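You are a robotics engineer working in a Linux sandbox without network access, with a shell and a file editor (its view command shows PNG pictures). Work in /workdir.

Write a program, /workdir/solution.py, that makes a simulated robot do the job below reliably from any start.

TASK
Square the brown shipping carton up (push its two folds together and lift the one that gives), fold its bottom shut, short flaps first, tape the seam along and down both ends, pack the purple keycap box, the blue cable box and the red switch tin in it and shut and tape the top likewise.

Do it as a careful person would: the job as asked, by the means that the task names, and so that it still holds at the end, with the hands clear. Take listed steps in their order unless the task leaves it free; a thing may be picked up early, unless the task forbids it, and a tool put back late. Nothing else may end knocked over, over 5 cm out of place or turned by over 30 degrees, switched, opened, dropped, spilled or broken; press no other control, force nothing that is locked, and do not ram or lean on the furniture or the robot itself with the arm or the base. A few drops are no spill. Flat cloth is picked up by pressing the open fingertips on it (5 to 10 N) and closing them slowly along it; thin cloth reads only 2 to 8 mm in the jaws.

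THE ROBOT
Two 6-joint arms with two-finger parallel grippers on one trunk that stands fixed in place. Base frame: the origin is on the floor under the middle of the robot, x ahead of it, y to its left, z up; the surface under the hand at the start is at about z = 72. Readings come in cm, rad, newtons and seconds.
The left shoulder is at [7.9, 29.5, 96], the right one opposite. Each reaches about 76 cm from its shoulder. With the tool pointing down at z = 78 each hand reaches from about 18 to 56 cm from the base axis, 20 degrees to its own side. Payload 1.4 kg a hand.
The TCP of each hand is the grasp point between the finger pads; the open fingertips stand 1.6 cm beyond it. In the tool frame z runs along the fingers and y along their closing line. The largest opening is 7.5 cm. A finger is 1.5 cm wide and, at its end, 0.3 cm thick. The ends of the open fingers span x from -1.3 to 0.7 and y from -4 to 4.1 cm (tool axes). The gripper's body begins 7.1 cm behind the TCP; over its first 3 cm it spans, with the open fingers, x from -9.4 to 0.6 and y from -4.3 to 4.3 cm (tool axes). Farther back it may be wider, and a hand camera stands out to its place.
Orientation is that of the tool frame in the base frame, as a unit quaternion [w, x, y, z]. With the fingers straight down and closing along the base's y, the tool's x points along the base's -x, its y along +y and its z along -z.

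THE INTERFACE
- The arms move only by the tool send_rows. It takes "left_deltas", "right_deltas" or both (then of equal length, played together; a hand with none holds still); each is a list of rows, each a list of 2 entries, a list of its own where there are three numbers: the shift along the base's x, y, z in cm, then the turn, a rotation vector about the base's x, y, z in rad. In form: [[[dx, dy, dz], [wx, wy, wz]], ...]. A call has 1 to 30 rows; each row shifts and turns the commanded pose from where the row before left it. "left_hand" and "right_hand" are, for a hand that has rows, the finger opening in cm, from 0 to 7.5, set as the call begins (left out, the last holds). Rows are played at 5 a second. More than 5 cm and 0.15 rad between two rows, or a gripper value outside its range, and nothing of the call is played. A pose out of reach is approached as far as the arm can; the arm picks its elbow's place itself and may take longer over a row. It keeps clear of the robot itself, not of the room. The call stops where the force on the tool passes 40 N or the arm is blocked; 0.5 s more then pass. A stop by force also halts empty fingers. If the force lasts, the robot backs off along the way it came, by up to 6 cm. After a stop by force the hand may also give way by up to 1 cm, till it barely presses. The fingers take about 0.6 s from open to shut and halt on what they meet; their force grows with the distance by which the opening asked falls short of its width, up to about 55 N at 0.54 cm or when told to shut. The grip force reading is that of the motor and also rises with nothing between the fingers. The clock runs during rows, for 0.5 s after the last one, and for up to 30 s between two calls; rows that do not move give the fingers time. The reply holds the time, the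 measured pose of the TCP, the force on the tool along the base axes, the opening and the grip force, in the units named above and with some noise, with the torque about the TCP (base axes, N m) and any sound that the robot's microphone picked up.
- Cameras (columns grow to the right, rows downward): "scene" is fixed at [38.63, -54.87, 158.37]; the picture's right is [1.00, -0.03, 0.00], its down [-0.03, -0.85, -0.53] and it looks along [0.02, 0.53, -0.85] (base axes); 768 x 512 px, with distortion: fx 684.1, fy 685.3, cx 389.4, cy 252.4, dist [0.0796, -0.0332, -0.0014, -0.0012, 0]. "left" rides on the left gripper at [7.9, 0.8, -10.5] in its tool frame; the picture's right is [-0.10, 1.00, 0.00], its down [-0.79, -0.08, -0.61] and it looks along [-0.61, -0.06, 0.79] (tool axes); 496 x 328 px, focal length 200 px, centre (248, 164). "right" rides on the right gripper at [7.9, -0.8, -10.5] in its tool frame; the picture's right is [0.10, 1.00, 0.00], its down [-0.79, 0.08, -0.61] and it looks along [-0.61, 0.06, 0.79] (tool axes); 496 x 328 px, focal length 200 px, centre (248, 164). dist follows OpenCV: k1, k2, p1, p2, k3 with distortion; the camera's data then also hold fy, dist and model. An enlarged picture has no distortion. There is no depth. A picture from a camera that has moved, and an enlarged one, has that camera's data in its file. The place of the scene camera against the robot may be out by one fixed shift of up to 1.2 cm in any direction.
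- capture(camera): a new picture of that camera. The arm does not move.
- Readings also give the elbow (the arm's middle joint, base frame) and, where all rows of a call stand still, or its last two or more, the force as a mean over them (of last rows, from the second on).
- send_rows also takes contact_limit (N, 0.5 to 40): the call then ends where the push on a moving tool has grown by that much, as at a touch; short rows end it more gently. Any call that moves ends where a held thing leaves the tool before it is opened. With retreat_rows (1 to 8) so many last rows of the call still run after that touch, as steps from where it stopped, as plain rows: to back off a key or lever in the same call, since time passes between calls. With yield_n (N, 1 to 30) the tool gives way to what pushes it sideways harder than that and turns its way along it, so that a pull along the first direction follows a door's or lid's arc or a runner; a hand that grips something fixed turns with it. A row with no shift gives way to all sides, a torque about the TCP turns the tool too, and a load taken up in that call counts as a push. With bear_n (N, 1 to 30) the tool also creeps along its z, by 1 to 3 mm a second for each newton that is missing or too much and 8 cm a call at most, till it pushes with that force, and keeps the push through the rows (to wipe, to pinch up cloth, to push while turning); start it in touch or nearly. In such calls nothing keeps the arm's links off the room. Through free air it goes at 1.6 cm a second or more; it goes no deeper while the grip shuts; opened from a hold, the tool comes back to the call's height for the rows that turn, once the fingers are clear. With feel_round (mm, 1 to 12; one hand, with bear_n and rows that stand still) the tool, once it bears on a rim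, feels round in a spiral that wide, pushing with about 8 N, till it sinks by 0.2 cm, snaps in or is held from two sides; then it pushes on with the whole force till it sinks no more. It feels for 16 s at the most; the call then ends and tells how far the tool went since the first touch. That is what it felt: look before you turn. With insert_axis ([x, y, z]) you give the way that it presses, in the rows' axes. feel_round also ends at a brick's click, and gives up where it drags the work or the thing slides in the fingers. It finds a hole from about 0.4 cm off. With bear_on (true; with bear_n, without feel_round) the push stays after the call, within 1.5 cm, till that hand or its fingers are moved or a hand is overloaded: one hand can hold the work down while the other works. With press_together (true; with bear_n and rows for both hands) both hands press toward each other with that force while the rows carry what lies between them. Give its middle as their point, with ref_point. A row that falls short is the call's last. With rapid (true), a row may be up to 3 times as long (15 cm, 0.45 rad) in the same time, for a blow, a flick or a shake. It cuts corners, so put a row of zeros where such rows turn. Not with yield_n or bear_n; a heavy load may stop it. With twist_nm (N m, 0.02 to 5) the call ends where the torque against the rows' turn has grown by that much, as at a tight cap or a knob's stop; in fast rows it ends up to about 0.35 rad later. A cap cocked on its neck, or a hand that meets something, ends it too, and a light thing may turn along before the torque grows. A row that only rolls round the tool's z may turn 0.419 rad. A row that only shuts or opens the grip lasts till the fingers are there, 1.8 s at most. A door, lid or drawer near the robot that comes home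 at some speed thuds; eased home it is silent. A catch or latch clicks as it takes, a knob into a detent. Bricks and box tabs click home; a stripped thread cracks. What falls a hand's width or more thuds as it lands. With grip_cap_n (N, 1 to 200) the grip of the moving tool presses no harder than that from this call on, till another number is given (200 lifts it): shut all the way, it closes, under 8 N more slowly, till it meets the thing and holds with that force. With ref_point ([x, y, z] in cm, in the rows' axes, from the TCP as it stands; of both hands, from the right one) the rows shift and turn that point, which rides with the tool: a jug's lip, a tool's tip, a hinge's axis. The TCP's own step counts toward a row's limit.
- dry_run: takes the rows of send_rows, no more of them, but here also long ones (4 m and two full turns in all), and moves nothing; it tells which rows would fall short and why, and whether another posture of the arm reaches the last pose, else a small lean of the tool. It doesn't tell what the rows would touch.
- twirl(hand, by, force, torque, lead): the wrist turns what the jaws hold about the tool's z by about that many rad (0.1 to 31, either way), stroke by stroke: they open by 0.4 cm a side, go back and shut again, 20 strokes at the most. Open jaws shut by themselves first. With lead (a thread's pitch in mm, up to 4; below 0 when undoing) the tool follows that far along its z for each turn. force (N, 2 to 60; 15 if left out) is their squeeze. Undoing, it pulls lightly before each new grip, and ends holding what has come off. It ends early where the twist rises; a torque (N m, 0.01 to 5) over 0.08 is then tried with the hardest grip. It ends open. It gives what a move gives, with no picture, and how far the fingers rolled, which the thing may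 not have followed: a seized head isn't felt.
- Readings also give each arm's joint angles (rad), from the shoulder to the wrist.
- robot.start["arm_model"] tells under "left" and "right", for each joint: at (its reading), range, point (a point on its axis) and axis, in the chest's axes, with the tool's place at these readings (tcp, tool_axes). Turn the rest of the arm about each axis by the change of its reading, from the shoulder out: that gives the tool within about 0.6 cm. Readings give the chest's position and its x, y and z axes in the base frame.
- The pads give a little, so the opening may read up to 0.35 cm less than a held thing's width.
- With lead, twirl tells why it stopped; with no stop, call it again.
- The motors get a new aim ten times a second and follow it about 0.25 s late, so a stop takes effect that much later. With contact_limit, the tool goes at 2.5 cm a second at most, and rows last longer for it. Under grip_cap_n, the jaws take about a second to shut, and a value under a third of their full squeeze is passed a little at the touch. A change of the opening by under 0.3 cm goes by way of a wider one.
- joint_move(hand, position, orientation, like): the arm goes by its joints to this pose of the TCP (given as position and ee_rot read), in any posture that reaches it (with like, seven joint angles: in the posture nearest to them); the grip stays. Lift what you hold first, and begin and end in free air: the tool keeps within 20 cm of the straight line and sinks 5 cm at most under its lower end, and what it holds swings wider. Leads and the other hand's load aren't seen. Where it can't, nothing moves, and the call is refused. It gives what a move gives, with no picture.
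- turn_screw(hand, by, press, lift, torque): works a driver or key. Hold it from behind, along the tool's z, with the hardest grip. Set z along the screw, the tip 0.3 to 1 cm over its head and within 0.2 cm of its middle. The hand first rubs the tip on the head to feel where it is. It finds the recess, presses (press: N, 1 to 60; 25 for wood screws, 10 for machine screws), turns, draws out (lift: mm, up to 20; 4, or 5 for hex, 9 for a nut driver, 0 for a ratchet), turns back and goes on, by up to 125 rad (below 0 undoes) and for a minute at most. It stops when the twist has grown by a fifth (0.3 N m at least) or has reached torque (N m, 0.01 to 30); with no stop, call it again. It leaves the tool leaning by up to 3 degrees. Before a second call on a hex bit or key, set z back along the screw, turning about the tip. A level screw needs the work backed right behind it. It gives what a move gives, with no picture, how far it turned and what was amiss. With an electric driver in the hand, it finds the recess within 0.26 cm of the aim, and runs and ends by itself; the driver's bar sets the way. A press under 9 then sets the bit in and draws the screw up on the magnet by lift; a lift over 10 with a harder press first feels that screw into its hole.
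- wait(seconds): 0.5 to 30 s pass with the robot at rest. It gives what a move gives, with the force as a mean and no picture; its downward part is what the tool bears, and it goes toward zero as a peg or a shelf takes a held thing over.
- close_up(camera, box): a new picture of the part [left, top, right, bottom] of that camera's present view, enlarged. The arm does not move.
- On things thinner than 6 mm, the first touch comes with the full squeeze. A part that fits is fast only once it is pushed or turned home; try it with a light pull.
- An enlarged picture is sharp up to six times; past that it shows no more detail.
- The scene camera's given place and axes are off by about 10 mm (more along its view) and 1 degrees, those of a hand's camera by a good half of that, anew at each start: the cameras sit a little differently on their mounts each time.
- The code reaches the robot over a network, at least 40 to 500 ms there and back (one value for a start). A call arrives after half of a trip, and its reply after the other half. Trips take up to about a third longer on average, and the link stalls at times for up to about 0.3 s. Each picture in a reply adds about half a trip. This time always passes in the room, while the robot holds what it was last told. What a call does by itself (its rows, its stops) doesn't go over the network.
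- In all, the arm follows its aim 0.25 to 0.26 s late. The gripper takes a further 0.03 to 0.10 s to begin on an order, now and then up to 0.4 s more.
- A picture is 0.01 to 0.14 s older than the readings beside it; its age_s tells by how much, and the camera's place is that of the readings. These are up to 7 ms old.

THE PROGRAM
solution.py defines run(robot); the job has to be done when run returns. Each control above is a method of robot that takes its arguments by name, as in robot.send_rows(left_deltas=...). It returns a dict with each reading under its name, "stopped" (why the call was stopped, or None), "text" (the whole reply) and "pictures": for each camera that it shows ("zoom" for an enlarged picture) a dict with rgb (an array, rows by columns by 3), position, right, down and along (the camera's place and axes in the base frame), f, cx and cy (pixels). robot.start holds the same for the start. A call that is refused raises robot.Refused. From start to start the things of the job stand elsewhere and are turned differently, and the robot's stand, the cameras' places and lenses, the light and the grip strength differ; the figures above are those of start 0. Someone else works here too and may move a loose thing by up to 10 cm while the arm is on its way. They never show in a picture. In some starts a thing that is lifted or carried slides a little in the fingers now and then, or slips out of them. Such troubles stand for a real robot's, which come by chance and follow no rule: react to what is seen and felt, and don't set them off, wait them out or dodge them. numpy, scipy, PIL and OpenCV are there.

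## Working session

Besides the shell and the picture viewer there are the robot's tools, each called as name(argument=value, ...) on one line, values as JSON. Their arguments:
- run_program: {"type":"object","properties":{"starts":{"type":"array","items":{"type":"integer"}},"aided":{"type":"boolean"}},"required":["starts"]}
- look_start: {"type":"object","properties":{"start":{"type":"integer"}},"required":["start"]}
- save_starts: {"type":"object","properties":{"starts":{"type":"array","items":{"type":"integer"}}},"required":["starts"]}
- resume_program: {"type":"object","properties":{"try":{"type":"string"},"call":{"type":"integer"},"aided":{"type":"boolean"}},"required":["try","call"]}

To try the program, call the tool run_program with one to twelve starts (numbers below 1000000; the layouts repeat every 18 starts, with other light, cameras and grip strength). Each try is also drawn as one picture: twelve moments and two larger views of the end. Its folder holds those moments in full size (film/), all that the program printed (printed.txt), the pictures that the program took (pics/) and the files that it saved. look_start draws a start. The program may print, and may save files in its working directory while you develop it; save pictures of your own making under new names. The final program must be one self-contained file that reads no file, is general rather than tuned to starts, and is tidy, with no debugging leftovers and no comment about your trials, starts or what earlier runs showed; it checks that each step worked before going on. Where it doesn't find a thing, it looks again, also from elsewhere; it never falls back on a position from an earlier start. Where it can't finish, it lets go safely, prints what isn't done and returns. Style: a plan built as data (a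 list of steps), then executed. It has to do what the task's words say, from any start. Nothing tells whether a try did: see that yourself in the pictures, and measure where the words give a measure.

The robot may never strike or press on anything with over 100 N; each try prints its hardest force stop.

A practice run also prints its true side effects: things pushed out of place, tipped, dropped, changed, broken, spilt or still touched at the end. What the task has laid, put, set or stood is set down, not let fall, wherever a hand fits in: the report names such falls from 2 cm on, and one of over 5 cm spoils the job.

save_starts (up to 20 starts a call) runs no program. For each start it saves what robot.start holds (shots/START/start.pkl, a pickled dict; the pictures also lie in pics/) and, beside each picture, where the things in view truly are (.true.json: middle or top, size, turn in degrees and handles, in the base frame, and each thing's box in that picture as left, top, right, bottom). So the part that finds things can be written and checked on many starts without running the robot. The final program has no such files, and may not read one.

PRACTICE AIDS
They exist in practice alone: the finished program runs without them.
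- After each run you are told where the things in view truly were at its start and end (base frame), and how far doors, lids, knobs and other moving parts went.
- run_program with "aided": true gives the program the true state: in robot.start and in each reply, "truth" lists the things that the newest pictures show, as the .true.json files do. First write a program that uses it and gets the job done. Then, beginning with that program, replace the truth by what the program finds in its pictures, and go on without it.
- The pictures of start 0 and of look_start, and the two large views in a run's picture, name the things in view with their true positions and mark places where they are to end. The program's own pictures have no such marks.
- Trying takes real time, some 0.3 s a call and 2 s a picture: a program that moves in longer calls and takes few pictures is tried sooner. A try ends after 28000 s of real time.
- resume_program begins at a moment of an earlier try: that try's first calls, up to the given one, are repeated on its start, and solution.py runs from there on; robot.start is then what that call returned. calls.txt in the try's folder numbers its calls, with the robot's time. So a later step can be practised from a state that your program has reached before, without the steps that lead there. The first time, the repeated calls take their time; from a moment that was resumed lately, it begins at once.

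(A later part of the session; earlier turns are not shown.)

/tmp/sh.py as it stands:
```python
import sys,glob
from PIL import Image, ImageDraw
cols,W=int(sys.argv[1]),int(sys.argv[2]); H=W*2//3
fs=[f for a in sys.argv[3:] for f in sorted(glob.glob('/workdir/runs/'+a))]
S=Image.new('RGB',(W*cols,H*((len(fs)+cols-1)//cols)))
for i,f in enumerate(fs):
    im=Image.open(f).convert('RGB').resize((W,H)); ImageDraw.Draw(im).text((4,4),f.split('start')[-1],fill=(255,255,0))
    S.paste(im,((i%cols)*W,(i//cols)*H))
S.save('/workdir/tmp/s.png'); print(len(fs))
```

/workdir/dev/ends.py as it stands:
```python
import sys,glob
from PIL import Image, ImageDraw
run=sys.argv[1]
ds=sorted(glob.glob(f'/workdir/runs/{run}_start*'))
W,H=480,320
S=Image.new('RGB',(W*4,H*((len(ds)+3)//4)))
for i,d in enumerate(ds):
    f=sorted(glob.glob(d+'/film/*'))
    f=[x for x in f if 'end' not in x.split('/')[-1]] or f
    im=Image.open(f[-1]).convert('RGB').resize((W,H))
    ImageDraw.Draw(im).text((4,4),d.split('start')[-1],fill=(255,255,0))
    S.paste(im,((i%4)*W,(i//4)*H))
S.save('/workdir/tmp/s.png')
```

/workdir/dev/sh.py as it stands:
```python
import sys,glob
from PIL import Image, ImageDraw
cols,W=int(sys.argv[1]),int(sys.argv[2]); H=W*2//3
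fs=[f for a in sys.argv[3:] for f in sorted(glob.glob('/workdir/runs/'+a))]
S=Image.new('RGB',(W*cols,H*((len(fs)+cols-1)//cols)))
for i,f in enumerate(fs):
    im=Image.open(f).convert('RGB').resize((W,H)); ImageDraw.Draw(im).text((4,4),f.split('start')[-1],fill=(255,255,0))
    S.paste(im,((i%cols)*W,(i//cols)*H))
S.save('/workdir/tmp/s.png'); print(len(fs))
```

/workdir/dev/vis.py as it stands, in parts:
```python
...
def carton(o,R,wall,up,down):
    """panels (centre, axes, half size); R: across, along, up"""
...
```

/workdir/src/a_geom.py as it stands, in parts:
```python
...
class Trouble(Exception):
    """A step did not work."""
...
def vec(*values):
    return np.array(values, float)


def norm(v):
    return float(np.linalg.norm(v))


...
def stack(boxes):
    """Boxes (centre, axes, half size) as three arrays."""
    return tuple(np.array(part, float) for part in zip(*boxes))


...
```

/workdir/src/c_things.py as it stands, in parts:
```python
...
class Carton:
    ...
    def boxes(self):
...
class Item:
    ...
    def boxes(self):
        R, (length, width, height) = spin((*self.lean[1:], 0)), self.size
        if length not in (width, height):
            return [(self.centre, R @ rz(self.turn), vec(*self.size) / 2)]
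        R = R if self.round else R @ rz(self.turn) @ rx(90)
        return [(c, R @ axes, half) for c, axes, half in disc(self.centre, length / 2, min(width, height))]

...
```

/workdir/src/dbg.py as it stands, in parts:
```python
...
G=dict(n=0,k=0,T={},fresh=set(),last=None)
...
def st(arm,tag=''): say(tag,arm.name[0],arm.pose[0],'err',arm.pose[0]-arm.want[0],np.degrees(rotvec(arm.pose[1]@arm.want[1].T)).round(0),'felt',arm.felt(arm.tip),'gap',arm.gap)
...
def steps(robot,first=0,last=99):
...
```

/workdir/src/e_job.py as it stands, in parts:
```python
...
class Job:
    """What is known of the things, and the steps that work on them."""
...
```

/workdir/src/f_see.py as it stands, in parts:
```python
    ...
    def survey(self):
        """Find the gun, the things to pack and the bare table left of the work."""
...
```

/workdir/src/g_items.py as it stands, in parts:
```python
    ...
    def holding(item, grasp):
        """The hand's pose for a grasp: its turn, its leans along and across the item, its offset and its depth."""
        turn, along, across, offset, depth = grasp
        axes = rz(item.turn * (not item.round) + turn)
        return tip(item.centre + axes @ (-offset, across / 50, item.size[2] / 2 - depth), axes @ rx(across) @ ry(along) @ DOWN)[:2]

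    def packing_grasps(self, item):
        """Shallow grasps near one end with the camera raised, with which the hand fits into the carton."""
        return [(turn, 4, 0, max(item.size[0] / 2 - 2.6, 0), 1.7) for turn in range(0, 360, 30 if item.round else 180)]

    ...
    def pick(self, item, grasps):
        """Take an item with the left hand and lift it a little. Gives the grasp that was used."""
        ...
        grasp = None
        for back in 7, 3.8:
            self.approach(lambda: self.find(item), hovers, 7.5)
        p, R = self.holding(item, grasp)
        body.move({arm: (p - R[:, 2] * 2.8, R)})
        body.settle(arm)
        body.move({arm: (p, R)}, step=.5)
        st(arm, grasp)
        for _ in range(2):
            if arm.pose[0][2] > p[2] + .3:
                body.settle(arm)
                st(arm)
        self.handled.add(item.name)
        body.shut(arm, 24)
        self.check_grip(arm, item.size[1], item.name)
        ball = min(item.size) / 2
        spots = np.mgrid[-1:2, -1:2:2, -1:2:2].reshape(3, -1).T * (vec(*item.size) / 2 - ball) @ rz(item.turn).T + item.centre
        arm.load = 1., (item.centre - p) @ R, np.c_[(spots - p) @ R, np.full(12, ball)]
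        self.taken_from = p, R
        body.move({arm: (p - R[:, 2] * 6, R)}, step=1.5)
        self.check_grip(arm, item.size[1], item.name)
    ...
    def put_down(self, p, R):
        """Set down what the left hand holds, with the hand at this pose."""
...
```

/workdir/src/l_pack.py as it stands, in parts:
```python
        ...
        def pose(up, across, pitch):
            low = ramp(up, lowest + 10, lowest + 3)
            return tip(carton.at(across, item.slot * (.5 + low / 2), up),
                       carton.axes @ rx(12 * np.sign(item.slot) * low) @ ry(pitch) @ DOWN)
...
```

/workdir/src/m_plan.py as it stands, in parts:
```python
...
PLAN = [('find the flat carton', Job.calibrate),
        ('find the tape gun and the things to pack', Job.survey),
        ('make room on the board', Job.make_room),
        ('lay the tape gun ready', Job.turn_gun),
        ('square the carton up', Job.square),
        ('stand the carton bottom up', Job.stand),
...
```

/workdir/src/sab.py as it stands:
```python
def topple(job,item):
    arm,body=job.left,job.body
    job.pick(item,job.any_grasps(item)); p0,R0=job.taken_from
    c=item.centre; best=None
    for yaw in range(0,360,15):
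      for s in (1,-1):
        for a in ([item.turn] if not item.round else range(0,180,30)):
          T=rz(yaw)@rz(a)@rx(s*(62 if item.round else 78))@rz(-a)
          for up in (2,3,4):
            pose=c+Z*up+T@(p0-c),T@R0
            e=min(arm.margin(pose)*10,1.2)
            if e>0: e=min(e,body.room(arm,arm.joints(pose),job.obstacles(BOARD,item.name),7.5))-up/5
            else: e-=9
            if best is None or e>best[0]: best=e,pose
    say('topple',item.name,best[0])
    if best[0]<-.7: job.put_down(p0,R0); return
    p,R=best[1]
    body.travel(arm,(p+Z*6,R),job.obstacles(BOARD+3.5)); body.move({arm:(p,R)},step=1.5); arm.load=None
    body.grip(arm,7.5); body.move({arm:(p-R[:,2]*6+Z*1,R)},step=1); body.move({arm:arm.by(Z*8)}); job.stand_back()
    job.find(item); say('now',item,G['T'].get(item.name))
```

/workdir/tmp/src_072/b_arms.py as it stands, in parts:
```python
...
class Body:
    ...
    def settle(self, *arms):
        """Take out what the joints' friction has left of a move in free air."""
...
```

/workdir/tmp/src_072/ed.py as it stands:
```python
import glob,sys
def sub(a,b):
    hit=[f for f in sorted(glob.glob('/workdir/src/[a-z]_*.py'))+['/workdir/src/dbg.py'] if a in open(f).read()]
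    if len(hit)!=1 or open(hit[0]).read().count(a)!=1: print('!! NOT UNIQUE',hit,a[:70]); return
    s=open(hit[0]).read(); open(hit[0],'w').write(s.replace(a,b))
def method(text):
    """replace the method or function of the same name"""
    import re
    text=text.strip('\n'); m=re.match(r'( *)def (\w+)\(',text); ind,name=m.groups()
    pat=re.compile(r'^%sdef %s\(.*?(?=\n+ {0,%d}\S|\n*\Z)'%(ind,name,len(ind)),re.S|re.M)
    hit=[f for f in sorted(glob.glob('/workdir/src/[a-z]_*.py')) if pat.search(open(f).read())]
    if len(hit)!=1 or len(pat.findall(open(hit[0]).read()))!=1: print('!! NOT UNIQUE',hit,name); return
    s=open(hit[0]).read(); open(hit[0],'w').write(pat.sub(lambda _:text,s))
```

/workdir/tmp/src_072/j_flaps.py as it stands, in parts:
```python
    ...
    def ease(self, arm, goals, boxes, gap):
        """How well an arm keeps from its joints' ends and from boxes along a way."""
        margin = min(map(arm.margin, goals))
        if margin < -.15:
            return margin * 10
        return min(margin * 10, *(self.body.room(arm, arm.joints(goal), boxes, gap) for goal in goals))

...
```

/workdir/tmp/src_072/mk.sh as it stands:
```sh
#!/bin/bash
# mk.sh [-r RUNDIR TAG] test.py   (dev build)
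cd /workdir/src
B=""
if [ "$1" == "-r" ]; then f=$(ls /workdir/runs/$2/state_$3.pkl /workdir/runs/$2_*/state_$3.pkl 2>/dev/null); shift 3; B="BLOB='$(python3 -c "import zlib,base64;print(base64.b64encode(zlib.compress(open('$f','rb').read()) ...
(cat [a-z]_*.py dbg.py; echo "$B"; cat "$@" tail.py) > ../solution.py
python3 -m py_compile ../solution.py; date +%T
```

run_program(starts=[211,229,218,236], aided=true)

```text
start 211: the program ran to its end; ended at 195 s after 107 calls; force stops 0; side effects: none; picture: runs/076_start211/film.png
truly, at the start (base frame, cm): brown shipping carton middle [38.5, -13.6, 73.1], turned -88.0 degrees; purple keycap box middle [40.3, 8.5, 74.4], turned 102.0 degrees; brown shipping carton inside top [34.3, -13.7, 80.7], turned -88.0 degrees; blue cable box middle [58.6, 2.8, 74.7], turned -100.0 degrees; red switch tin middle [29.1, 11.1, 75.0], turned 50.0 degrees; brown shipping carton front bottom flap middle [29.9, -13.8, 73.1], turned to 0.0 degrees (shut 90.0, open 0.0); brown shipping carton left wall middle [38.5, -10.5, 73.7], turned to 2.0 degrees (shut 90.0, open 0.0); brown shipping carton left bottom flap middle [30.2, -10.8, 73.7], turned to 0.0 degrees (shut 90.0, open 0.0); packing board middle [41.8, -21.0, 72.4], turned -88.0 degrees; brown shipping carton back wall middle [39.0, -28.5, 74.0], turned to 178.0 degrees (shut 90.0, open 0.0); brown shipping carton back bottom flap middle [30.4, -28.8, 74.0], turned to 0.0 degrees (shut 90.0, open 0.0); brown shipping carton left top flap middle [46.7, -10.3, 73.7], turned to 0.0 degrees (shut 90.0, open 0.0); brown shipping carton front top flap middle [47.2, -13.3, 73.1], turned to 0.0 degrees (shut 90.0, open 0.0); brown shipping carton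 back top flap middle [47.6, -28.3, 74.0], turned to 0.0 degrees (shut 90.0, open 0.0); folded purple t-shirt middle [34.5, 54.9, 75.1], turned -89.0 degrees; folded purple t-shirt middle [34.2, 55.2, 73.0], turned -91.0 degrees
truly, at the end (base frame, cm): brown shipping carton middle [38.5, -13.6, 73.1], turned -88.0 degrees; purple keycap box middle [51.8, 26.2, 73.5], turned 91.0 degrees; brown shipping carton inside top [34.3, -13.7, 80.7], turned -88.0 degrees; blue cable box middle [48.4, 40.6, 73.8], turned -90.0 degrees; red switch tin middle [27.0, 23.0, 74.1], turned 52.0 degrees; red tape gun middle [41.0, -49.8, 75.8], turned 7.0 degrees; brown shipping carton back bottom flap middle [30.4, -28.8, 74.0], turned to 0.0 degrees (shut 90.0, open 0.0); folded purple t-shirt middle [34.5, 54.9, 75.1], turned -89.0 degrees
truly, parts that move: brown shipping carton front bottom flap turns from 90 (shut) to 0 (open) degrees: 0 at the start, 0 to 0 on the way, 0 at the end; brown shipping carton left wall turns from 90 (shut) to 0 (open) degrees: 2 at the start, 2 to 2 on the way, 2 at the end; brown shipping carton left bottom flap turns from 90 (shut) to 0 (open) degrees: 0 at the start, 0 to 0 on the way, 0 at the end; brown shipping carton back wall turns from 90 (shut) to 0 (open) degrees: 178 at the start, 178 to 178 on the way, 178 at the end; brown shipping carton back bottom flap turns from 90 (shut) to 0 (open) degrees: 0 at the start, 0 to 0 on the way, 0 at the end; brown shipping carton left top flap turns from 90 (shut) to 0 (open) degrees: 0 at the start, 0 to 0 on the way, 0 at the end; brown shipping carton front top flap turns from 90 (shut) to 0 (open) degrees: 0 at the start, 0 to 0 on the way, 0 at the end; brown shipping carton back top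 flap turns from 90 (shut) to 0 (open) degrees: 0 at the start, 0 to 0 on the way, 0 at the end
1:49 2:107 clock 194.7 T? [ 38.8 -21.1  73.5] 2 t0 w178? b 0? 0 0? 0? t - 0? 0? 0?

start 229: the program ran to its end; ended at 215 s after 108 calls; force stops 0; side effects: none; picture: runs/076_start229/film.png
truly, at the start (base frame, cm): brown shipping carton middle [38.5, -13.6, 73.1], turned -88.0 degrees; purple keycap box middle [40.3, 8.5, 74.4], turned 102.0 degrees; brown shipping carton inside top [34.3, -13.7, 80.7], turned -88.0 degrees; blue cable box middle [58.6, 2.8, 74.7], turned -100.0 degrees; red switch tin middle [29.1, 11.1, 75.0], turned 50.0 degrees; brown shipping carton back bottom flap middle [30.4, -28.8, 74.0], turned to 0.0 degrees (shut 90.0, open 0.0); brown shipping carton back wall middle [39.0, -28.5, 74.0], turned to 178.0 degrees (shut 90.0, open 0.0); brown shipping carton front bottom flap middle [29.9, -13.8, 73.1], turned to 0.0 degrees (shut 90.0, open 0.0); brown shipping carton left bottom flap middle [30.2, -10.8, 73.7], turned to 0.0 degrees (shut 90.0, open 0.0); packing board middle [41.8, -21.0, 72.4], turned -88.0 degrees; brown shipping carton left wall middle [38.5, -10.5, 73.7], turned to 2.0 degrees (shut 90.0, open 0.0); brown shipping carton back top flap middle [47.6, -28.3, 74.0], turned to 0.0 degrees (shut 90.0, open 0.0); brown shipping carton front top flap middle [47.2, -13.3, 73.1], turned to 0.0 degrees (shut 90.0, open 0.0); brown shipping carton left top flap middle [46.7, -10.3, 73.7], turned to 0.0 degrees (shut 90.0, open 0.0); red tape gun middle [41.0, -49.8, 75.8], turned 7.0 degrees
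truly, at the end (base frame, cm): brown shipping carton middle [38.5, -13.6, 73.1], turned -88.0 degrees; purple keycap box middle [52.1, 25.4, 73.5], turned 92.0 degrees; brown shipping carton inside top [34.3, -13.7, 80.7], turned -88.0 degrees; blue cable box middle [50.8, 38.4, 73.8], turned -89.0 degrees; red switch tin middle [27.5, 22.3, 74.1], turned 51.0 degrees; folded purple t-shirt middle [34.5, 54.9, 75.1], turned -89.0 degrees; folded purple t-shirt middle [34.2, 55.2, 73.0], turned -91.0 degrees; red tape gun middle [41.0, -49.8, 75.8], turned 7.0 degrees; brown shipping carton back bottom flap middle [30.4, -28.8, 74.0], turned to 0.0 degrees (shut 90.0, open 0.0)
truly, parts that move: brown shipping carton back bottom flap turns from 90 (shut) to 0 (open) degrees: 0 at the start, 0 to 0 on the way, 0 at the end; brown shipping carton back wall turns from 90 (shut) to 0 (open) degrees: 178 at the start, 178 to 178 on the way, 178 at the end; brown shipping carton front bottom flap turns from 90 (shut) to 0 (open) degrees: 0 at the start, 0 to 0 on the way, 0 at the end; brown shipping carton left bottom flap turns from 90 (shut) to 0 (open) degrees: 0 at the start, 0 to 0 on the way, 0 at the end; brown shipping carton left wall turns from 90 (shut) to 0 (open) degrees: 2 at the start, 2 to 2 on the way, 2 at the end; brown shipping carton back top flap turns from 90 (shut) to 0 (open) degrees: 0 at the start, 0 to 0 on the way, 0 at the end; brown shipping carton front top flap turns from 90 (shut) to 0 (open) degrees: 0 at the start, 0 to 0 on the way, 0 at the end; brown shipping carton left top flap turns from 90 (shut) to 0 (open) degrees: 0 at the start, 0 to 0 on the way, 0 at the end
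1:50 2:108 clock 214.5 T? [ 38.8 -21.1  73.5] 2 t0 w178? b 0? 0 0? 0? t - 0? 0? 0?

start 218: the program ran to its end; ended at 221 s after 105 calls; force stops 0; side effects: none; picture: runs/076_start218/film.png
truly, at the start (base frame, cm): brown shipping carton middle [45.0, -8.3, 73.1], turned -93.0 degrees; purple keycap box middle [39.6, 21.6, 74.4], turned -46.0 degrees; brown shipping carton inside top [40.8, -8.1, 80.7], turned -93.0 degrees; blue cable box middle [66.3, 14.8, 74.7], turned -93.0 degrees; red switch tin middle [58.4, 8.2, 75.0], turned -68.0 degrees; brown shipping carton back bottom flap middle [35.6, -22.8, 74.0], turned to 0.0 degrees (shut 90.0, open 0.0); brown shipping carton front bottom flap middle [36.4, -7.8, 73.1], turned to 0.0 degrees (shut 90.0, open 0.0); brown shipping carton left bottom flap middle [36.9, -4.9, 73.7], turned to 0.0 degrees (shut 90.0, open 0.0); brown shipping carton back wall middle [44.3, -23.2, 74.0], turned to 178.0 degrees (shut 90.0, open 0.0); brown shipping carton left wall middle [45.1, -5.2, 73.7], turned to 2.0 degrees (shut 90.0, open 0.0); folded purple t-shirt middle [39.5, 59.9, 75.1], turned -89.0 degrees; packing board middle [47.6, -15.9, 72.4], turned -93.0 degrees; folded purple t-shirt middle [39.2, 60.2, 73.0], turned -91.0 degrees; brown shipping carton back top flap middle [52.9, -23.6, 74.0], turned to 0.0 degrees (shut 90.0, open 0.0); brown shipping carton front top flap middle [53.6, -8.7, 73.1], turned to 0.0 degrees (shut 90.0, open 0.0); brown shipping carton left top flap middle [53.4, -5.6, 73.7], turned to 0.0 degrees (shut 90.0, open 0.0)
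truly, at the end (base frame, cm): brown shipping carton middle [45.0, -8.3, 73.1], turned -93.0 degrees; purple keycap box middle [51.7, 26.7, 73.5], turned 0.0 degrees; brown shipping carton inside top [40.8, -8.1, 80.7], turned -93.0 degrees; blue cable box middle [47.9, 44.8, 73.8], turned -180.0 degrees; red switch tin middle [51.2, 35.8, 74.1], turned -66.0 degrees; folded purple t-shirt middle [39.5, 59.9, 75.1], turned -89.0 degrees; red tape gun middle [44.6, -44.6, 75.8], turned 2.0 degrees; brown shipping carton back bottom flap middle [35.6, -22.8, 74.0], turned to 0.0 degrees (shut 90.0, open 0.0)
truly, parts that move: brown shipping carton back bottom flap turns from 90 (shut) to 0 (open) degrees: 0 at the start, 0 to 0 on the way, 0 at the end; brown shipping carton front bottom flap turns from 90 (shut) to 0 (open) degrees: 0 at the start, 0 to 0 on the way, 0 at the end; brown shipping carton left bottom flap turns from 90 (shut) to 0 (open) degrees: 0 at the start, 0 to 0 on the way, 0 at the end; brown shipping carton back wall turns from 90 (shut) to 0 (open) degrees: 178 at the start, 178 to 178 on the way, 178 at the end; brown shipping carton left wall turns from 90 (shut) to 0 (open) degrees: 2 at the start, 2 to 2 on the way, 2 at the end; brown shipping carton back top flap turns from 90 (shut) to 0 (open) degrees: 0 at the start, 0 to 0 on the way, 0 at the end; brown shipping carton front top flap turns from 90 (shut) to 0 (open) degrees: 0 at the start, 0 to 0 on the way, 0 at the end; brown shipping carton left top flap turns from 90 (shut) to 0 (open) degrees: 0 at the start, 0 to 0 on the way, 0 at the end
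1:46 2:105 clock 220.5 T? [ 44.6 -15.8  73.5] -3 t0 w178? b 0? 0 0? 0? t 0? 0? 0? 0?

start 236: the program ran to its end; ended at 208 s after 103 calls; force stops 0; side effects: none; picture: runs/076_start236/film.png
truly, at the start (base frame, cm): brown shipping carton middle [45.0, -8.3, 73.1], turned -93.0 degrees; purple keycap box middle [39.6, 21.6, 74.4], turned -46.0 degrees; brown shipping carton inside top [40.8, -8.1, 80.7], turned -93.0 degrees; blue cable box middle [66.3, 14.8, 74.7], turned -93.0 degrees; red switch tin middle [58.4, 8.2, 75.0], turned -68.0 degrees; brown shipping carton front bottom flap middle [36.4, -7.8, 73.1], turned to 0.0 degrees (shut 90.0, open 0.0); brown shipping carton left bottom flap middle [36.9, -4.9, 73.7], turned to 0.0 degrees (shut 90.0, open 0.0); brown shipping carton back bottom flap middle [35.6, -22.8, 74.0], turned to 0.0 degrees (shut 90.0, open 0.0); brown shipping carton left wall middle [45.1, -5.2, 73.7], turned to 2.0 degrees (shut 90.0, open 0.0); brown shipping carton back wall middle [44.3, -23.2, 74.0], turned to 178.0 degrees (shut 90.0, open 0.0); packing board middle [47.6, -15.9, 72.4], turned -93.0 degrees; brown shipping carton left top flap middle [53.4, -5.6, 73.7], turned to 0.0 degrees (shut 90.0, open 0.0); brown shipping carton front top flap middle [53.6, -8.7, 73.1], turned to 0.0 degrees (shut 90.0, open 0.0); brown shipping carton back top flap middle [52.9, -23.6, 74.0], turned to 0.0 degrees (shut 90.0, open 0.0); folded purple t-shirt middle [39.5, 59.9, 75.1], turned -89.0 degrees; folded purple t-shirt middle [39.2, 60.2, 73.0], turned -91.0 degrees
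truly, at the end (base frame, cm): brown shipping carton middle [45.0, -8.3, 73.1], turned -93.0 degrees; purple keycap box middle [52.1, 26.5, 73.5], turned 0.0 degrees; brown shipping carton inside top [40.8, -8.1, 80.7], turned -93.0 degrees; blue cable box middle [48.0, 44.8, 73.8], turned 180.0 degrees; red switch tin middle [51.1, 35.5, 74.1], turned -69.0 degrees; folded purple t-shirt middle [39.5, 59.9, 75.1], turned -89.0 degrees; red tape gun middle [44.6, -44.6, 75.8], turned 2.0 degrees; brown shipping carton back bottom flap middle [35.6, -22.8, 74.0], turned to 0.0 degrees (shut 90.0, open 0.0)
truly, parts that move: brown shipping carton front bottom flap turns from 90 (shut) to 0 (open) degrees: 0 at the start, 0 to 0 on the way, 0 at the end; brown shipping carton left bottom flap turns from 90 (shut) to 0 (open) degrees: 0 at the start, 0 to 0 on the way, 0 at the end; brown shipping carton back bottom flap turns from 90 (shut) to 0 (open) degrees: 0 at the start, 0 to 0 on the way, 0 at the end; brown shipping carton left wall turns from 90 (shut) to 0 (open) degrees: 2 at the start, 2 to 2 on the way, 2 at the end; brown shipping carton back wall turns from 90 (shut) to 0 (open) degrees: 178 at the start, 178 to 178 on the way, 178 at the end; brown shipping carton left top flap turns from 90 (shut) to 0 (open) degrees: 0 at the start, 0 to 0 on the way, 0 at the end; brown shipping carton front top flap turns from 90 (shut) to 0 (open) degrees: 0 at the start, 0 to 0 on the way, 0 at the end; brown shipping carton back top flap turns from 90 (shut) to 0 (open) degrees: 0 at the start, 0 to 0 on the way, 0 at the end
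1:46 2:103 clock 208.0 T? [ 44.6 -15.8  73.5] -3 t0 w178? b 0 0 0? 0? t 0? 0? 0? 0?
```

```bash
cd /workdir; for s in 211 229 218 236; do grep " err " runs/076_start$s/log.txt | sed 's/ gap.*//' | cut -c1-130; done; echo; grep -B1 -A3 "tipped" runs/076_*/log.txt | grep tipped | cut -c1-100|head; cat src/i_square.py
```

```text
#58 (0, 0, 0, 0, 2.2) l [29.9 11.1 76.5] err [ 0.3  0.3 -0. ] [ 1. -1. -1.] felt [-0.2 -0.1 -1.9]
#77 (180, 0, 0, 0, 2.2) l [41.1  8.2 75.4] err [0.3 0.  0.2] [ 1. -1.  1.] felt [ 0.1  0.1 -2. ]
#97 (0, 10, -20, 0, 2.2) l [59.1  3.  75.8] err [0.3 0.2 0.1] [ 0. -0.  1.] felt [ 1.1 -1.4 -1.9]
#59 (0, 0, 0, 0, 2.2) l [29.3 11.4 76.5] err [0.2 0.2 0. ] [ 1. -1. -1.] felt [0.7 0.7 0.7]
#78 (180, 0, 0, 0, 2.2) l [40.4  8.6 75.3] err [0.2 0.1 0.1] [ 1. -1. -1.] felt [ 0.2  0.4 -1.7]
#98 (0, 10, -20, 0, 2.2) l [58.2  3.6 75.8] err [ 0.  -0.1  0.2] [-0. -0. -0.] felt [0.4 0.1 0. ]
#55 (180, 0, 0, 0, 2.2) l [39.7 22.3 75.2] err [ 0.2  0.2 -0.1] [ 1. -1.  0.] felt [-0.2 -0.2 -0.3]
#76 (0, -30, 0, 0, 2.2) l [59.4 13.8 76.4] err [0.1 0.1 0.1] [ 1. -0.  0.] felt [ 1.3  0.3 -1.6]
#95 (0, 0, -24, 0, 2.2) l [66.5 15.5 75.7] err [0.2 0.2 0. ] [ 1. -1.  1.] felt [-1.1  0.7  1.2]
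#55 (180, 0, 0, 0, 2.2) l [39.3 22.4 75.2] err [-0.2  0.3 -0.1] [1. 0. 1.] felt [ 0.1  0.4 -2.1]
#74 (0, -30, 0, 0, 2.2) l [58.1  8.7 76.4] err [0.2 0.2 0.1] [ 1. -0.  0.] felt [ 1.   0.1 -1.5]
#93 (0, 0, -24, 0, 2.2) l [66.5 15.6 75.8] err [0.1 0.2 0.1] [ 0. -0.  1.] felt [-0.9  1.   1.7]

    # ---- opening the carton

    def feel_board(self, fingers):
        """Lower the fingertips, whose goals fingers(height) gives, onto the board. Gives the heights that they read there."""
        body = self.body
        body.move(fingers(1.5), step=2)
        body.settle(*body.arms)
        body.move({arm: tip(p + 1.6 * R[:, 2], R, -Z * 3) for arm, (p, R, _) in fingers(0).items()}, step=.3)
        return {arm: arm.tip[2] - BOARD for arm in body.arms}

    def opening_place(self):
        """The x, y and turn at which both arms reach the flat carton well, one fold facing each."""
        y = max(self.board[1], -17)
        return vec(42, y, 6 * ramp(y, -13, -5))

    def place_flat(self):
        end = self.opening_place()
        for _ in range(5):
            (x, y, _), turn = self.carton.centre, self.carton.turn
            if abs(x - end[0]) < 4.5 and -3 < y - end[1] < 5 and abs(turn - end[2]) < 8:
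                return
            self.slide_flat(end if abs(turn) < 50 else vec(end[0], y, 35 * np.sign(turn)))
        raise Trouble('the flat carton did not go to its place')

    def slide_flat(self, end):
        """Slide the flat carton's middle to an x, y and turn, between two fingertips on its folds or its flaps' edges.

        The left fold is so low that the finger there has to stay on the board.
        """
        body, by_folds = self.body, abs(self.carton.turn) < 50
        edge = Y * 18.2 if by_folds else X * 12.7 * np.sign(self.carton.turn)

        def where():
            return np.r_[(self.carton.centre + self.carton.axes @ unit(edge) * 1.5)[:2], self.carton.turn]

        def finger(arm, place, out, up, press=0):
            way = rz(place[2]) @ unit(edge) * arm.sign
            point = vec(*place[:2], BOARD + up) + way * (norm(edge) + out)
            reach = point - arm.base
            lean = unit(np.cross(reach, Z)) * np.clip((norm(reach[:2]) - 43) * 2, 0, 50) + np.cross(Z, way) * 5
            return tip(point, spin(lean) @ rz(place[2] / 2 if by_folds else bearing(reach)) @ DOWN, -Z * press)

        def beside(place, up):
            return {self.left: finger(self.left, place, .3, up), self.right: finger(self.right, place, 3.3, up)}

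        def clamp(place, left, right):
            return {self.left: finger(self.left, place, left, floor[self.left] + (0 if by_folds else .5), 1.2 * by_folds),
                    self.right: finger(self.right, place, right, floor[self.right] + (.3 if by_folds else .5))}
        self.approach(self.see_carton, lambda: beside(where(), 7), 0)
        start = where()
        floor = self.feel_board(lambda up: beside(start, up))
        body.both([clamp(start, .3, 3.3), clamp(start, .3, -.5), clamp(start, -1.2, -1.2)], step=.6)
        say('clamped', *[(arm.tip - (*start[:2], BOARD + floor[arm])) @ rz(start[2]) for arm in body.arms], truth()[:26])
        body.both([clamp(place, -1.2, -1.2) for place in np.linspace(start, end, 14)], step=.8)
        say('slid', *[(arm.tip - (*end[:2], BOARD + floor[arm])) @ rz(end[2]) for arm in body.arms], truth()[:26])
        body.both([clamp(end, .3, .3), clamp(end, 1, 1), {arm: finger(arm, end, 1.5, 9) for arm in body.arms}], step=1)
        self.carton = Carton(*(end + rz(end[2]) @ Y * 7.5))
        self.see_carton()

    def square(self):
        """Push the two folds together, lift the right one, and fold the tube past square so that it stays open."""
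        body, left, right = self.body, self.left, self.right

        def stop(up, push=(0, 0, 0)):
            axes = self.carton.axes
            return tip(vec(*self.carton.at(0, 11.5, 0)[:2], BOARD + up), axes @ rx(-48) @ DOWN, axes @ push)

        def pusher(out, up, force=0):
            axes = self.carton.axes
            return tip(vec(*self.carton.at(0, -26 - out, 0)[:2], BOARD + up), axes @ rx(-10) @ DOWN, axes @ Y * force)

        def strain(stages, **pace):
            """Push hard; if the robot takes that for a block, push again a little less hard."""
            for most in 32, 25, 22, 20:
                with suppress(Blocked):
                    return body.both(stages(most), **pace)
            raise Trouble('the folds did not give')

        def squeeze(force, up):
            strain(lambda most: [{left: stop(floor[left], (0, -.8 * min(force, most), -5)),
                                  right: pusher(-1.6, floor[right] + up, min(force, most))}], step=.5, hold=2)
            say(round(force), carton.local(left.tip), carton.local(right.tip), right.felt(right.tip), '%.2f' % right.lag[4], truth()[:40])

        def lifter(angle, force):
            spoke = vec(0, -cos(angle), sin(angle))
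            fold = vec(0, -10.6, .3) + spoke * 15.4
            R = carton.axes @ ry(-min(angle, 90) / 3) @ rx(-np.clip(angle / 3.6, 10, 28)) @ DOWN
            push = carton.axes @ unit(unit(fold - (0, 11.5, 0)) * .8 + spoke * .2) * -force
            return tip(carton.at(*fold) + R[:, 2] * min(2, 1 + angle / 40) - R[:, 1] * .6 + push * .11, R, push)

        def pair(goal):
            return {left: stop(floor[left], (0, -.8 * goal[2][1], -2)), right: goal}

        def swing(*arc):
            strain(lambda most: [pair(lifter(angle, min(force, most))) for angle, force in arc], step=.6)
            say(arc[-1], norm(left.tip - right.tip), carton.local(left.tip), truth()[:40])

        def break_open():
            body.move({left: stop(floor[left], -Z * 4)})
            body.move({right: [pusher(1.5, floor[right] + .4), pusher(-1.6, floor[right] + .4, 4)]}, step=.5)
            squeeze(10, .4)
            if right.felt(right.tip)[1] < 5:
                raise Trouble('a finger slid over its fold')
            for force in 18, 24:
                squeeze(force, 1.3)
            squeeze(force + np.clip((MOST_LAG - abs(right.lag[4])) * 55, 0, 7), 1.3)
        self.see_carton()
        if abs(self.carton.corner - 90) < 20:
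            return
        flat = self.carton.corner > 173
        if flat:
            self.place_flat()
        self.approach(self.see_carton, lambda: {left: stop(7), right: pusher(1.5, 7)}, 0)
        carton = self.carton
        self.shapes = [replace(carton, corner=corner) for corner in (178, 160, 135, 110, 85)]
        floor = self.feel_board(lambda up: {left: stop(up), right: pusher(1.5, up)})
        if flat:
            break_open()
        else:
            swing((180 - carton.corner, 0))
        arc = (10, 26), (15, 22), (20, 20), (30, 17), (45, 12)
        swing(*[stage for stage in arc if stage[0] > 180 - carton.corner], (65, 7))
        if norm(left.tip - right.tip) > 34.3:
            swing((45, 7), (30, 7), (15, 7), (5, 7), (5, 0))
            raise Trouble('the folds did not give')
        swing((90, 4), (105, 3))
        body.move({left: left.by(vec(0, 12, 14))})
        body.move({right: [lifter(angle, 3) for angle in (112, 120, 127, 133)]}, step=.8)
        body.call('wait', seconds=15)
        say(truth())
        body.move({right: [lifter(angle, 0) for angle in (125, 115, 105, 97, 90, 82)]}, step=.8)
        body.move({right: right.by(vec(0, -2.5, 4))}, step=1)
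        self.carton = replace(carton, corner=92)
        self.see_carton(corner=8)
        if abs(self.carton.corner - 90) > 20:
            raise Trouble('the carton did not open')

    def stand(self):
        """Tip the tube up by a bottom flap and stand it on its top flaps."""
        body, arm = self.body, self.right

        def fork(pivot, tilt, gap, depth=5, shift=(0, 0, 0)):
            """The upper flap's edge rests on the lower finger while the tube is tipped about its far edge."""
            axes = self.carton.axes
            R = axes @ ry(np.clip(tilt, 37, 72) - 90) @ rx(12) @ rz(90) @ DOWN
            return tip(pivot + axes @ (ry(tilt) @ (-24.8, 0, 15.5) + shift) + R @ (0, -gap / 2, depth), R)

        def lying(*way):
            return fork(self.carton.at(12.4, 15 * cos(self.carton.corner), 0), *way)
        if self.carton.stance == 'standing':
            return
        self.approach(self.see_carton, lambda: {arm: lying(0, 6.5, 5, (-5.5, 0, 6))}, 6.5)
        stood = Carton(FOLD_AT[0] - 2, min(self.carton.y, -5), self.carton.turn, 'standing', 95)
        self.shapes.append(stood)
        foot = vec(stood.x, stood.y, BOARD) - stood.axes[:, 0] * 7.8
        body.move({arm: [lying(0, 6.5, 5, (-5.5, 0, 0)), lying(0, 6.5, 5, (-.5, 0, 0))]}, step=1.2)
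        body.move({arm: [lying(tilt, 6.5) for tilt in (10, 20)]}, step=1.2)
        say('forked', truth())
        for tilt, gap in (28, 4), (34, 2), (38, 0):
            body.move({arm: lying(tilt, gap)}, {arm: gap}, step=.8, hold=2, grip_cap_n=200)
        say('pinch', arm.gap, truth())
        self.check_grip(arm, CARD, 'bottom flap', .2)
        body.move({arm: [arm.by(Z * 2), fork(foot + Z * 2, 72, 0)]}, step=1.5)
        body.move({arm: fork(foot, 72, 0)}, step=.7)
        say('72', truth())
        self.carton = stood
        body.grip(arm, 2.5)
        body.move({arm: [fork(foot, tilt, 0, 4) for tilt in (78, 84, 90)]}, step=.8)
        body.move({arm: arm.by(vec(-1, 0, 7), ry(-10))})
        self.see_carton(corner=8)
```

```bash
cd /workdir/src; cat > /tmp/e.py <<'E'
from ed import *
sub('''        for _ in range(2):
            if arm.pose[0][2] > p[2] + .3:
                body.settle(arm)
                st(arm)
''','''        if arm.pose[0][2] > p[2] + .3:
            body.settle(arm)
            st(arm)
''')
E
PYTHONPATH=.:$PYTHONPATH python3 /tmp/e.py; cat > t3.py <<'E'
def misplace(job,name,x,y,turn):
    orig=job.put_in
    def put_in(item):
        if item.name!=name or G.get('did'): return orig(item)
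        G['did']=1
        g=job.pick(item,job.packing_grasps(item)); job.on_its_way=item
        best=max((job.holding(replace(item,x=x,y=y,turn=turn,lean=vec(1,0,0)),(t,)+g[1:]) for t in range(0,360,30 if item.round else 180)),key=lambda p:job.ease(job.left,[p],stack(job.carton.boxes()),6))
        job.put_down(*best); raise Trouble('SABOTAGE')
    Job.put_in=lambda s,item:put_in(item)
def sabotage(job):
    b=job.board[:2]
    if norm(b-(38,-24.6))<1.2 and 'red switch tin' not in job.handled: topple(job,job.items['red switch tin'])
    if norm(b-(41,-18.6))<1.6: misplace(job,'red switch tin',26,3,0)
def run(robot):
    PLAN[1]=('survey',lambda job:(job.survey(),sabotage(job)))
    G['max']=6; steps(robot)
E
./mk.sh sab.py t3.py
```

```text
11:41:37
```

run_program(starts=[212,213,214,215,216,217,219,220,230,221,225,227], aided=true)

```text
start 212: the program ran to its end; ended at 1632 s after 864 calls; force stops 1, the hardest at 40 N; side effects: none; picture: runs/077_start212/film.png
truly, at the start (base frame, cm): brown shipping carton middle [35.5, -11.6, 73.1], turned -99.0 degrees; purple keycap box middle [35.2, 11.8, 74.4], turned 154.0 degrees; brown shipping carton inside top [31.4, -10.9, 80.7], turned -99.0 degrees; blue cable box middle [49.5, 12.6, 74.7], turned 4.0 degrees; red switch tin middle [54.0, -3.8, 75.0], turned 119.0 degrees; brown shipping carton left bottom flap middle [27.9, -7.3, 73.7], turned to 0.0 degrees (shut 90.0, open 0.0); brown shipping carton left wall middle [36.0, -8.6, 73.7], turned to 2.0 degrees (shut 90.0, open 0.0); brown shipping carton front bottom flap middle [27.0, -10.2, 73.1], turned to 0.0 degrees (shut 90.0, open 0.0); brown shipping carton left top flap middle [44.1, -10.0, 73.7], turned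 to 0.0 degrees (shut 90.0, open 0.0); brown shipping carton back bottom flap middle [24.6, -25.0, 74.0], turned to 0.0 degrees (shut 90.0, open 0.0); brown shipping carton back wall middle [33.1, -26.4, 74.0], turned to 178.0 degrees (shut 90.0, open 0.0); brown shipping carton front top flap middle [44.0, -13.0, 73.1], turned to 0.0 degrees (shut 90.0, open 0.0); packing board middle [37.9, -24.3, 72.4], turned -92.0 degrees; brown shipping carton right bottom flap middle [24.5, -28.0, 73.3], turned to -0.0 degrees (shut 90.0, open 0.0); brown shipping carton right wall middle [32.6, -29.4, 73.3], turned to 2.0 degrees (shut 90.0, open 0.0); brown shipping carton back top flap middle [41.6, -27.8, 74.0], turned to 0.0 degrees (shut 90.0, open 0.0)
truly, at the end (base frame, cm): brown shipping carton middle [51.9, -10.4, 77.9], turned -44.0 degrees; folded purple t-shirt middle [29.5, 49.9, 75.1], turned -89.0 degrees; folded purple t-shirt middle [29.2, 50.2, 73.0], turned -91.0 degrees
truly, parts that move: brown shipping carton left bottom flap turns from 90 (shut) to 0 (open) degrees: 0 at the start, -1.7 to 138.2 on the way, 89.7 at the end; brown shipping carton left wall turns from 90 (shut) to 0 (open) degrees: 2 at the start, 2 to 135 on the way, 90.1 at the end; brown shipping carton front bottom flap turns from 90 (shut) to 0 (open) degrees: 0 at the start, -1.5 to 90.3 on the way, 90 at the end; brown shipping carton left top flap turns from 90 (shut) to 0 (open) degrees: 0 at the start, -0.7 to 131.1 on the way, 90 at the end; brown shipping carton back bottom flap turns from 90 (shut) to 0 (open) degrees: 0 at the start, -2 to 90.3 on the way, 90 at the end; brown shipping carton back wall turns from 90 (shut) to 0 (open) degrees: 178 at the start,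 45 to 178 on the way, 89.9 at the end; brown shipping carton front top flap turns from 90 (shut) to 0 (open) degrees: 0 at the start, -0.9 to 90.3 on the way, 90.3 at the end; brown shipping carton right bottom flap turns from 90 (shut) to 0 (open) degrees: -0 at the start, -0.7 to 132.9 on the way, 89.7 at the end
23:863 24:864 clock 1632.1 T? [ 46.5 -15.9  77.9] 46 t90 w89? b 89? 90? 89? 90? t 90? 89? 90? 90?
#122 stopped in row 5 (left hand): the held thing left the tool; the commanded pose is now the  [('make_room', 1331), ('set_aside', 1314), ('pick', 1272)]
#366 a finger missed its long flap [('seal', 1848), ('hold_shut', 1774)]
#738 stopped in row 3 (left hand): the force on the tool passed its limit at 40 N (the readings [('seal', 1849), ('tape', 1818), ('move', 367)]

start 213: the program ran to its end; ended at 1388 s after 738 calls; force stops 0; side effects: none; picture: runs/077_start213/film.png
truly, at the start (base frame, cm): brown shipping carton middle [44.2, 2.2, 73.1], turned -97.0 degrees; purple keycap box middle [24.3, 26.3, 74.4], turned -11.0 degrees; brown shipping carton inside top [40.0, 2.7, 80.7], turned -97.0 degrees; blue cable box middle [23.3, 9.6, 74.7], turned -172.0 degrees; red switch tin middle [43.3, 25.2, 75.0], turned -83.0 degrees; brown shipping carton back bottom flap middle [33.7, -11.6, 74.0], turned to 0.0 degrees (shut 90.0, open 0.0); brown shipping carton front bottom flap middle [35.6, 3.3, 73.1], turned to 0.0 degrees (shut 90.0, open 0.0); packing board middle [37.0, -5.0, 72.4], turned -89.0 degrees; brown shipping carton left bottom flap middle [36.4, 6.2, 73.7], turned to 0.0 degrees (shut 90.0, open 0.0); brown shipping carton right bottom flap middle [33.7, -14.6, 73.3], turned to -0.0 degrees (shut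 90.0, open 0.0); brown shipping carton back wall middle [42.3, -12.7, 74.0], turned to 178.0 degrees (shut 90.0, open 0.0); brown shipping carton left wall middle [44.6, 5.2, 73.7], turned to 2.0 degrees (shut 90.0, open 0.0); brown shipping carton right wall middle [41.9, -15.7, 73.3], turned to 2.0 degrees (shut 90.0, open 0.0); brown shipping carton back top flap middle [50.8, -13.8, 74.0], turned to 0.0 degrees (shut 90.0, open 0.0); brown shipping carton front top flap middle [52.8, 1.1, 73.1], turned to 0.0 degrees (shut 90.0, open 0.0); brown shipping carton left top flap middle [52.8, 4.1, 73.7], turned to 0.0 degrees (shut 90.0, open 0.0)
truly, at the end (base frame, cm): brown shipping carton middle [51.8, -5.0, 77.9], turned -44.0 degrees; folded blue shorts middle [28.5, -82.0, 74.3], turned -89.0 degrees; folded blue shorts middle [27.1, -81.8, 72.7], turned -91.0 degrees; folded purple t-shirt middle [29.5, 64.9, 75.1], turned -89.0 degrees; folded purple t-shirt middle [29.2, 65.3, 73.0], turned -91.0 degrees; red tape gun middle [37.1, -34.3, 75.8], turned 5.0 degrees; yellow tray middle [52.2, -60.5, 73.5], turned -90.0 degrees
truly, parts that move: brown shipping carton back bottom flap turns from 90 (shut) to 0 (open) degrees: 0 at the start, -4.5 to 90.3 on the way, 90 at the end; brown shipping carton front bottom flap turns from 90 (shut) to 0 (open) degrees: 0 at the start, -1.8 to 90.3 on the way, 90 at the end; brown shipping carton left bottom flap turns from 90 (shut) to 0 (open) degrees: 0 at the start, -2.1 to 130.1 on the way, 89.7 at the end; brown shipping carton right bottom flap turns from 90 (shut) to 0 (open) degrees: -0 at the start, -0 to 125.5 on the way, 89.7 at the end; brown shipping carton back wall turns from 90 (shut) to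 0 (open) degrees: 178 at the start, 45 to 178 on the way, 90.1 at the end; brown shipping carton left wall turns from 90 (shut) to 0 (open) degrees: 2 at the start, 2 to 135 on the way, 89.9 at the end; brown shipping carton right wall turns from 90 (shut) to 0 (open) degrees: 2 at the start, 2 to 135 on the way, 89.9 at the end; brown shipping carton back top flap turns from 90 (shut) to 0 (open) degrees: 0 at the start, -1.6 to 90.3 on the way, 89.8 at the end
23:737 24:738 clock 1388.2 T? [ 46.5 -10.5  77.9] 46 t90 w90? b 89? 90? 89? 90? t 89? 89? 89? 89?
#487 stopped in row 10 (left hand): the held thing left the tool; the commanded pose is now the [('pack', 1970), ('put_in', 1980), ('approach', 1201)]

start 214: the program ran to its end; ended at 1538 s after 712 calls; force stops 0; side effects: none; picture: runs/077_start214/film.png
truly, at the start (base frame, cm): brown shipping carton middle [34.0, -14.4, 73.1], turned -89.0 degrees; purple keycap box middle [26.7, 13.3, 74.4], turned -118.0 degrees; brown shipping carton inside top [29.8, -14.5, 80.7], turned -89.0 degrees; blue cable box middle [37.8, 13.1, 74.7], turned 113.0 degrees; red switch tin middle [53.6, 13.6, 75.0], turned 8.0 degrees; brown shipping carton back wall middle [34.1, -29.4, 74.0], turned to 178.0 degrees (shut 90.0, open 0.0); packing board middle [37.1, -21.9, 72.4], turned -89.0 degrees; brown shipping carton left wall middle [34.0, -11.4, 73.7], turned to 2.0 degrees (shut 90.0, open 0.0); brown shipping carton back bottom flap middle [25.5, -29.5, 74.0], turned to 0.0 degrees (shut 90.0, open 0.0); brown shipping carton back top flap middle [42.8, -29.4, 74.0], turned to 0.0 degrees (shut 90.0, open 0.0); brown shipping carton front bottom flap middle [25.4, -14.5, 73.1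], turned to 0.0 degrees (shut 90.0, open 0.0); brown shipping carton right wall middle [34.2, -32.5, 73.3], turned to 2.0 degrees (shut 90.0, open 0.0); brown shipping carton left bottom flap middle [25.7, -11.5, 73.7], turned to 0.0 degrees (shut 90.0, open 0.0); brown shipping carton front top flap middle [42.6, -14.4, 73.1], turned to 0.0 degrees (shut 90.0, open 0.0); brown shipping carton left top flap middle [42.2, -11.4, 73.7], turned to 0.0 degrees (shut 90.0, open 0.0); brown shipping carton right bottom flap middle [25.9, -32.5, 73.3], turned to -0.0 degrees (shut 90.0, open 0.0)
truly, at the end (base frame, cm): brown shipping carton middle [51.7, -11.5, 77.9], turned -46.0 degrees; red tape gun middle [36.7, -51.0, 75.8], turned 4.0 degrees; folded purple t-shirt middle [29.5, 54.9, 75.1], turned -89.0 degrees; folded blue shorts middle [27.0, -91.8, 72.7], turned -91.0 degrees; folded blue shorts middle [28.5, -92.0, 74.3], turned -89.0 degrees; folded purple t-shirt middle [29.2, 55.2, 73.0], turned -91.0 degrees; yellow tray middle [52.2, -70.5, 73.5], turned -90.0 degrees
truly, parts that move: brown shipping carton back wall turns from 90 (shut) to 0 (open) degrees: 178 at the start, 45.5 to 178 on the way, 90.1 at the end; brown shipping carton left wall turns from 90 (shut) to 0 (open) degrees: 2 at the start, 2 to 134.5 on the way, 90 at the end; brown shipping carton back bottom flap turns from 90 (shut) to 0 (open) degrees: 0 at the start, -1.8 to 90.3 on the way, 90 at the end; brown shipping carton back top flap turns from 90 (shut) to 0 (open) degrees: 0 at the start, -3.4 to 90.3 on the way, 90 at the end; brown shipping carton front bottom flap turns from 90 (shut) to 0 (open) degrees: 0 at the start, -2.8 to 90.3 on the way, 90 at the end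; brown shipping carton right wall turns from 90 (shut) to 0 (open) degrees: 2 at the start, 2 to 134.5 on the way, 89.9 at the end; brown shipping carton left bottom flap turns from 90 (shut) to 0 (open) degrees: 0 at the start, 0 to 135.1 on the way, 89.7 at the end; brown shipping carton front top flap turns from 90 (shut) to 0 (open) degrees: 0 at the start, -1.6 to 90.3 on the way, 90.3 at the end
23:711 24:712 clock 1537.5 T? [ 46.2 -16.9  77.9] 44 t90 w90? b 89? 90? 89? 90? t 90? 90? 90? 90?

start 215: the program ran to its end; ended at 1512 s after 722 calls; force stops 0; side effects: none; picture: runs/077_start215/film.png
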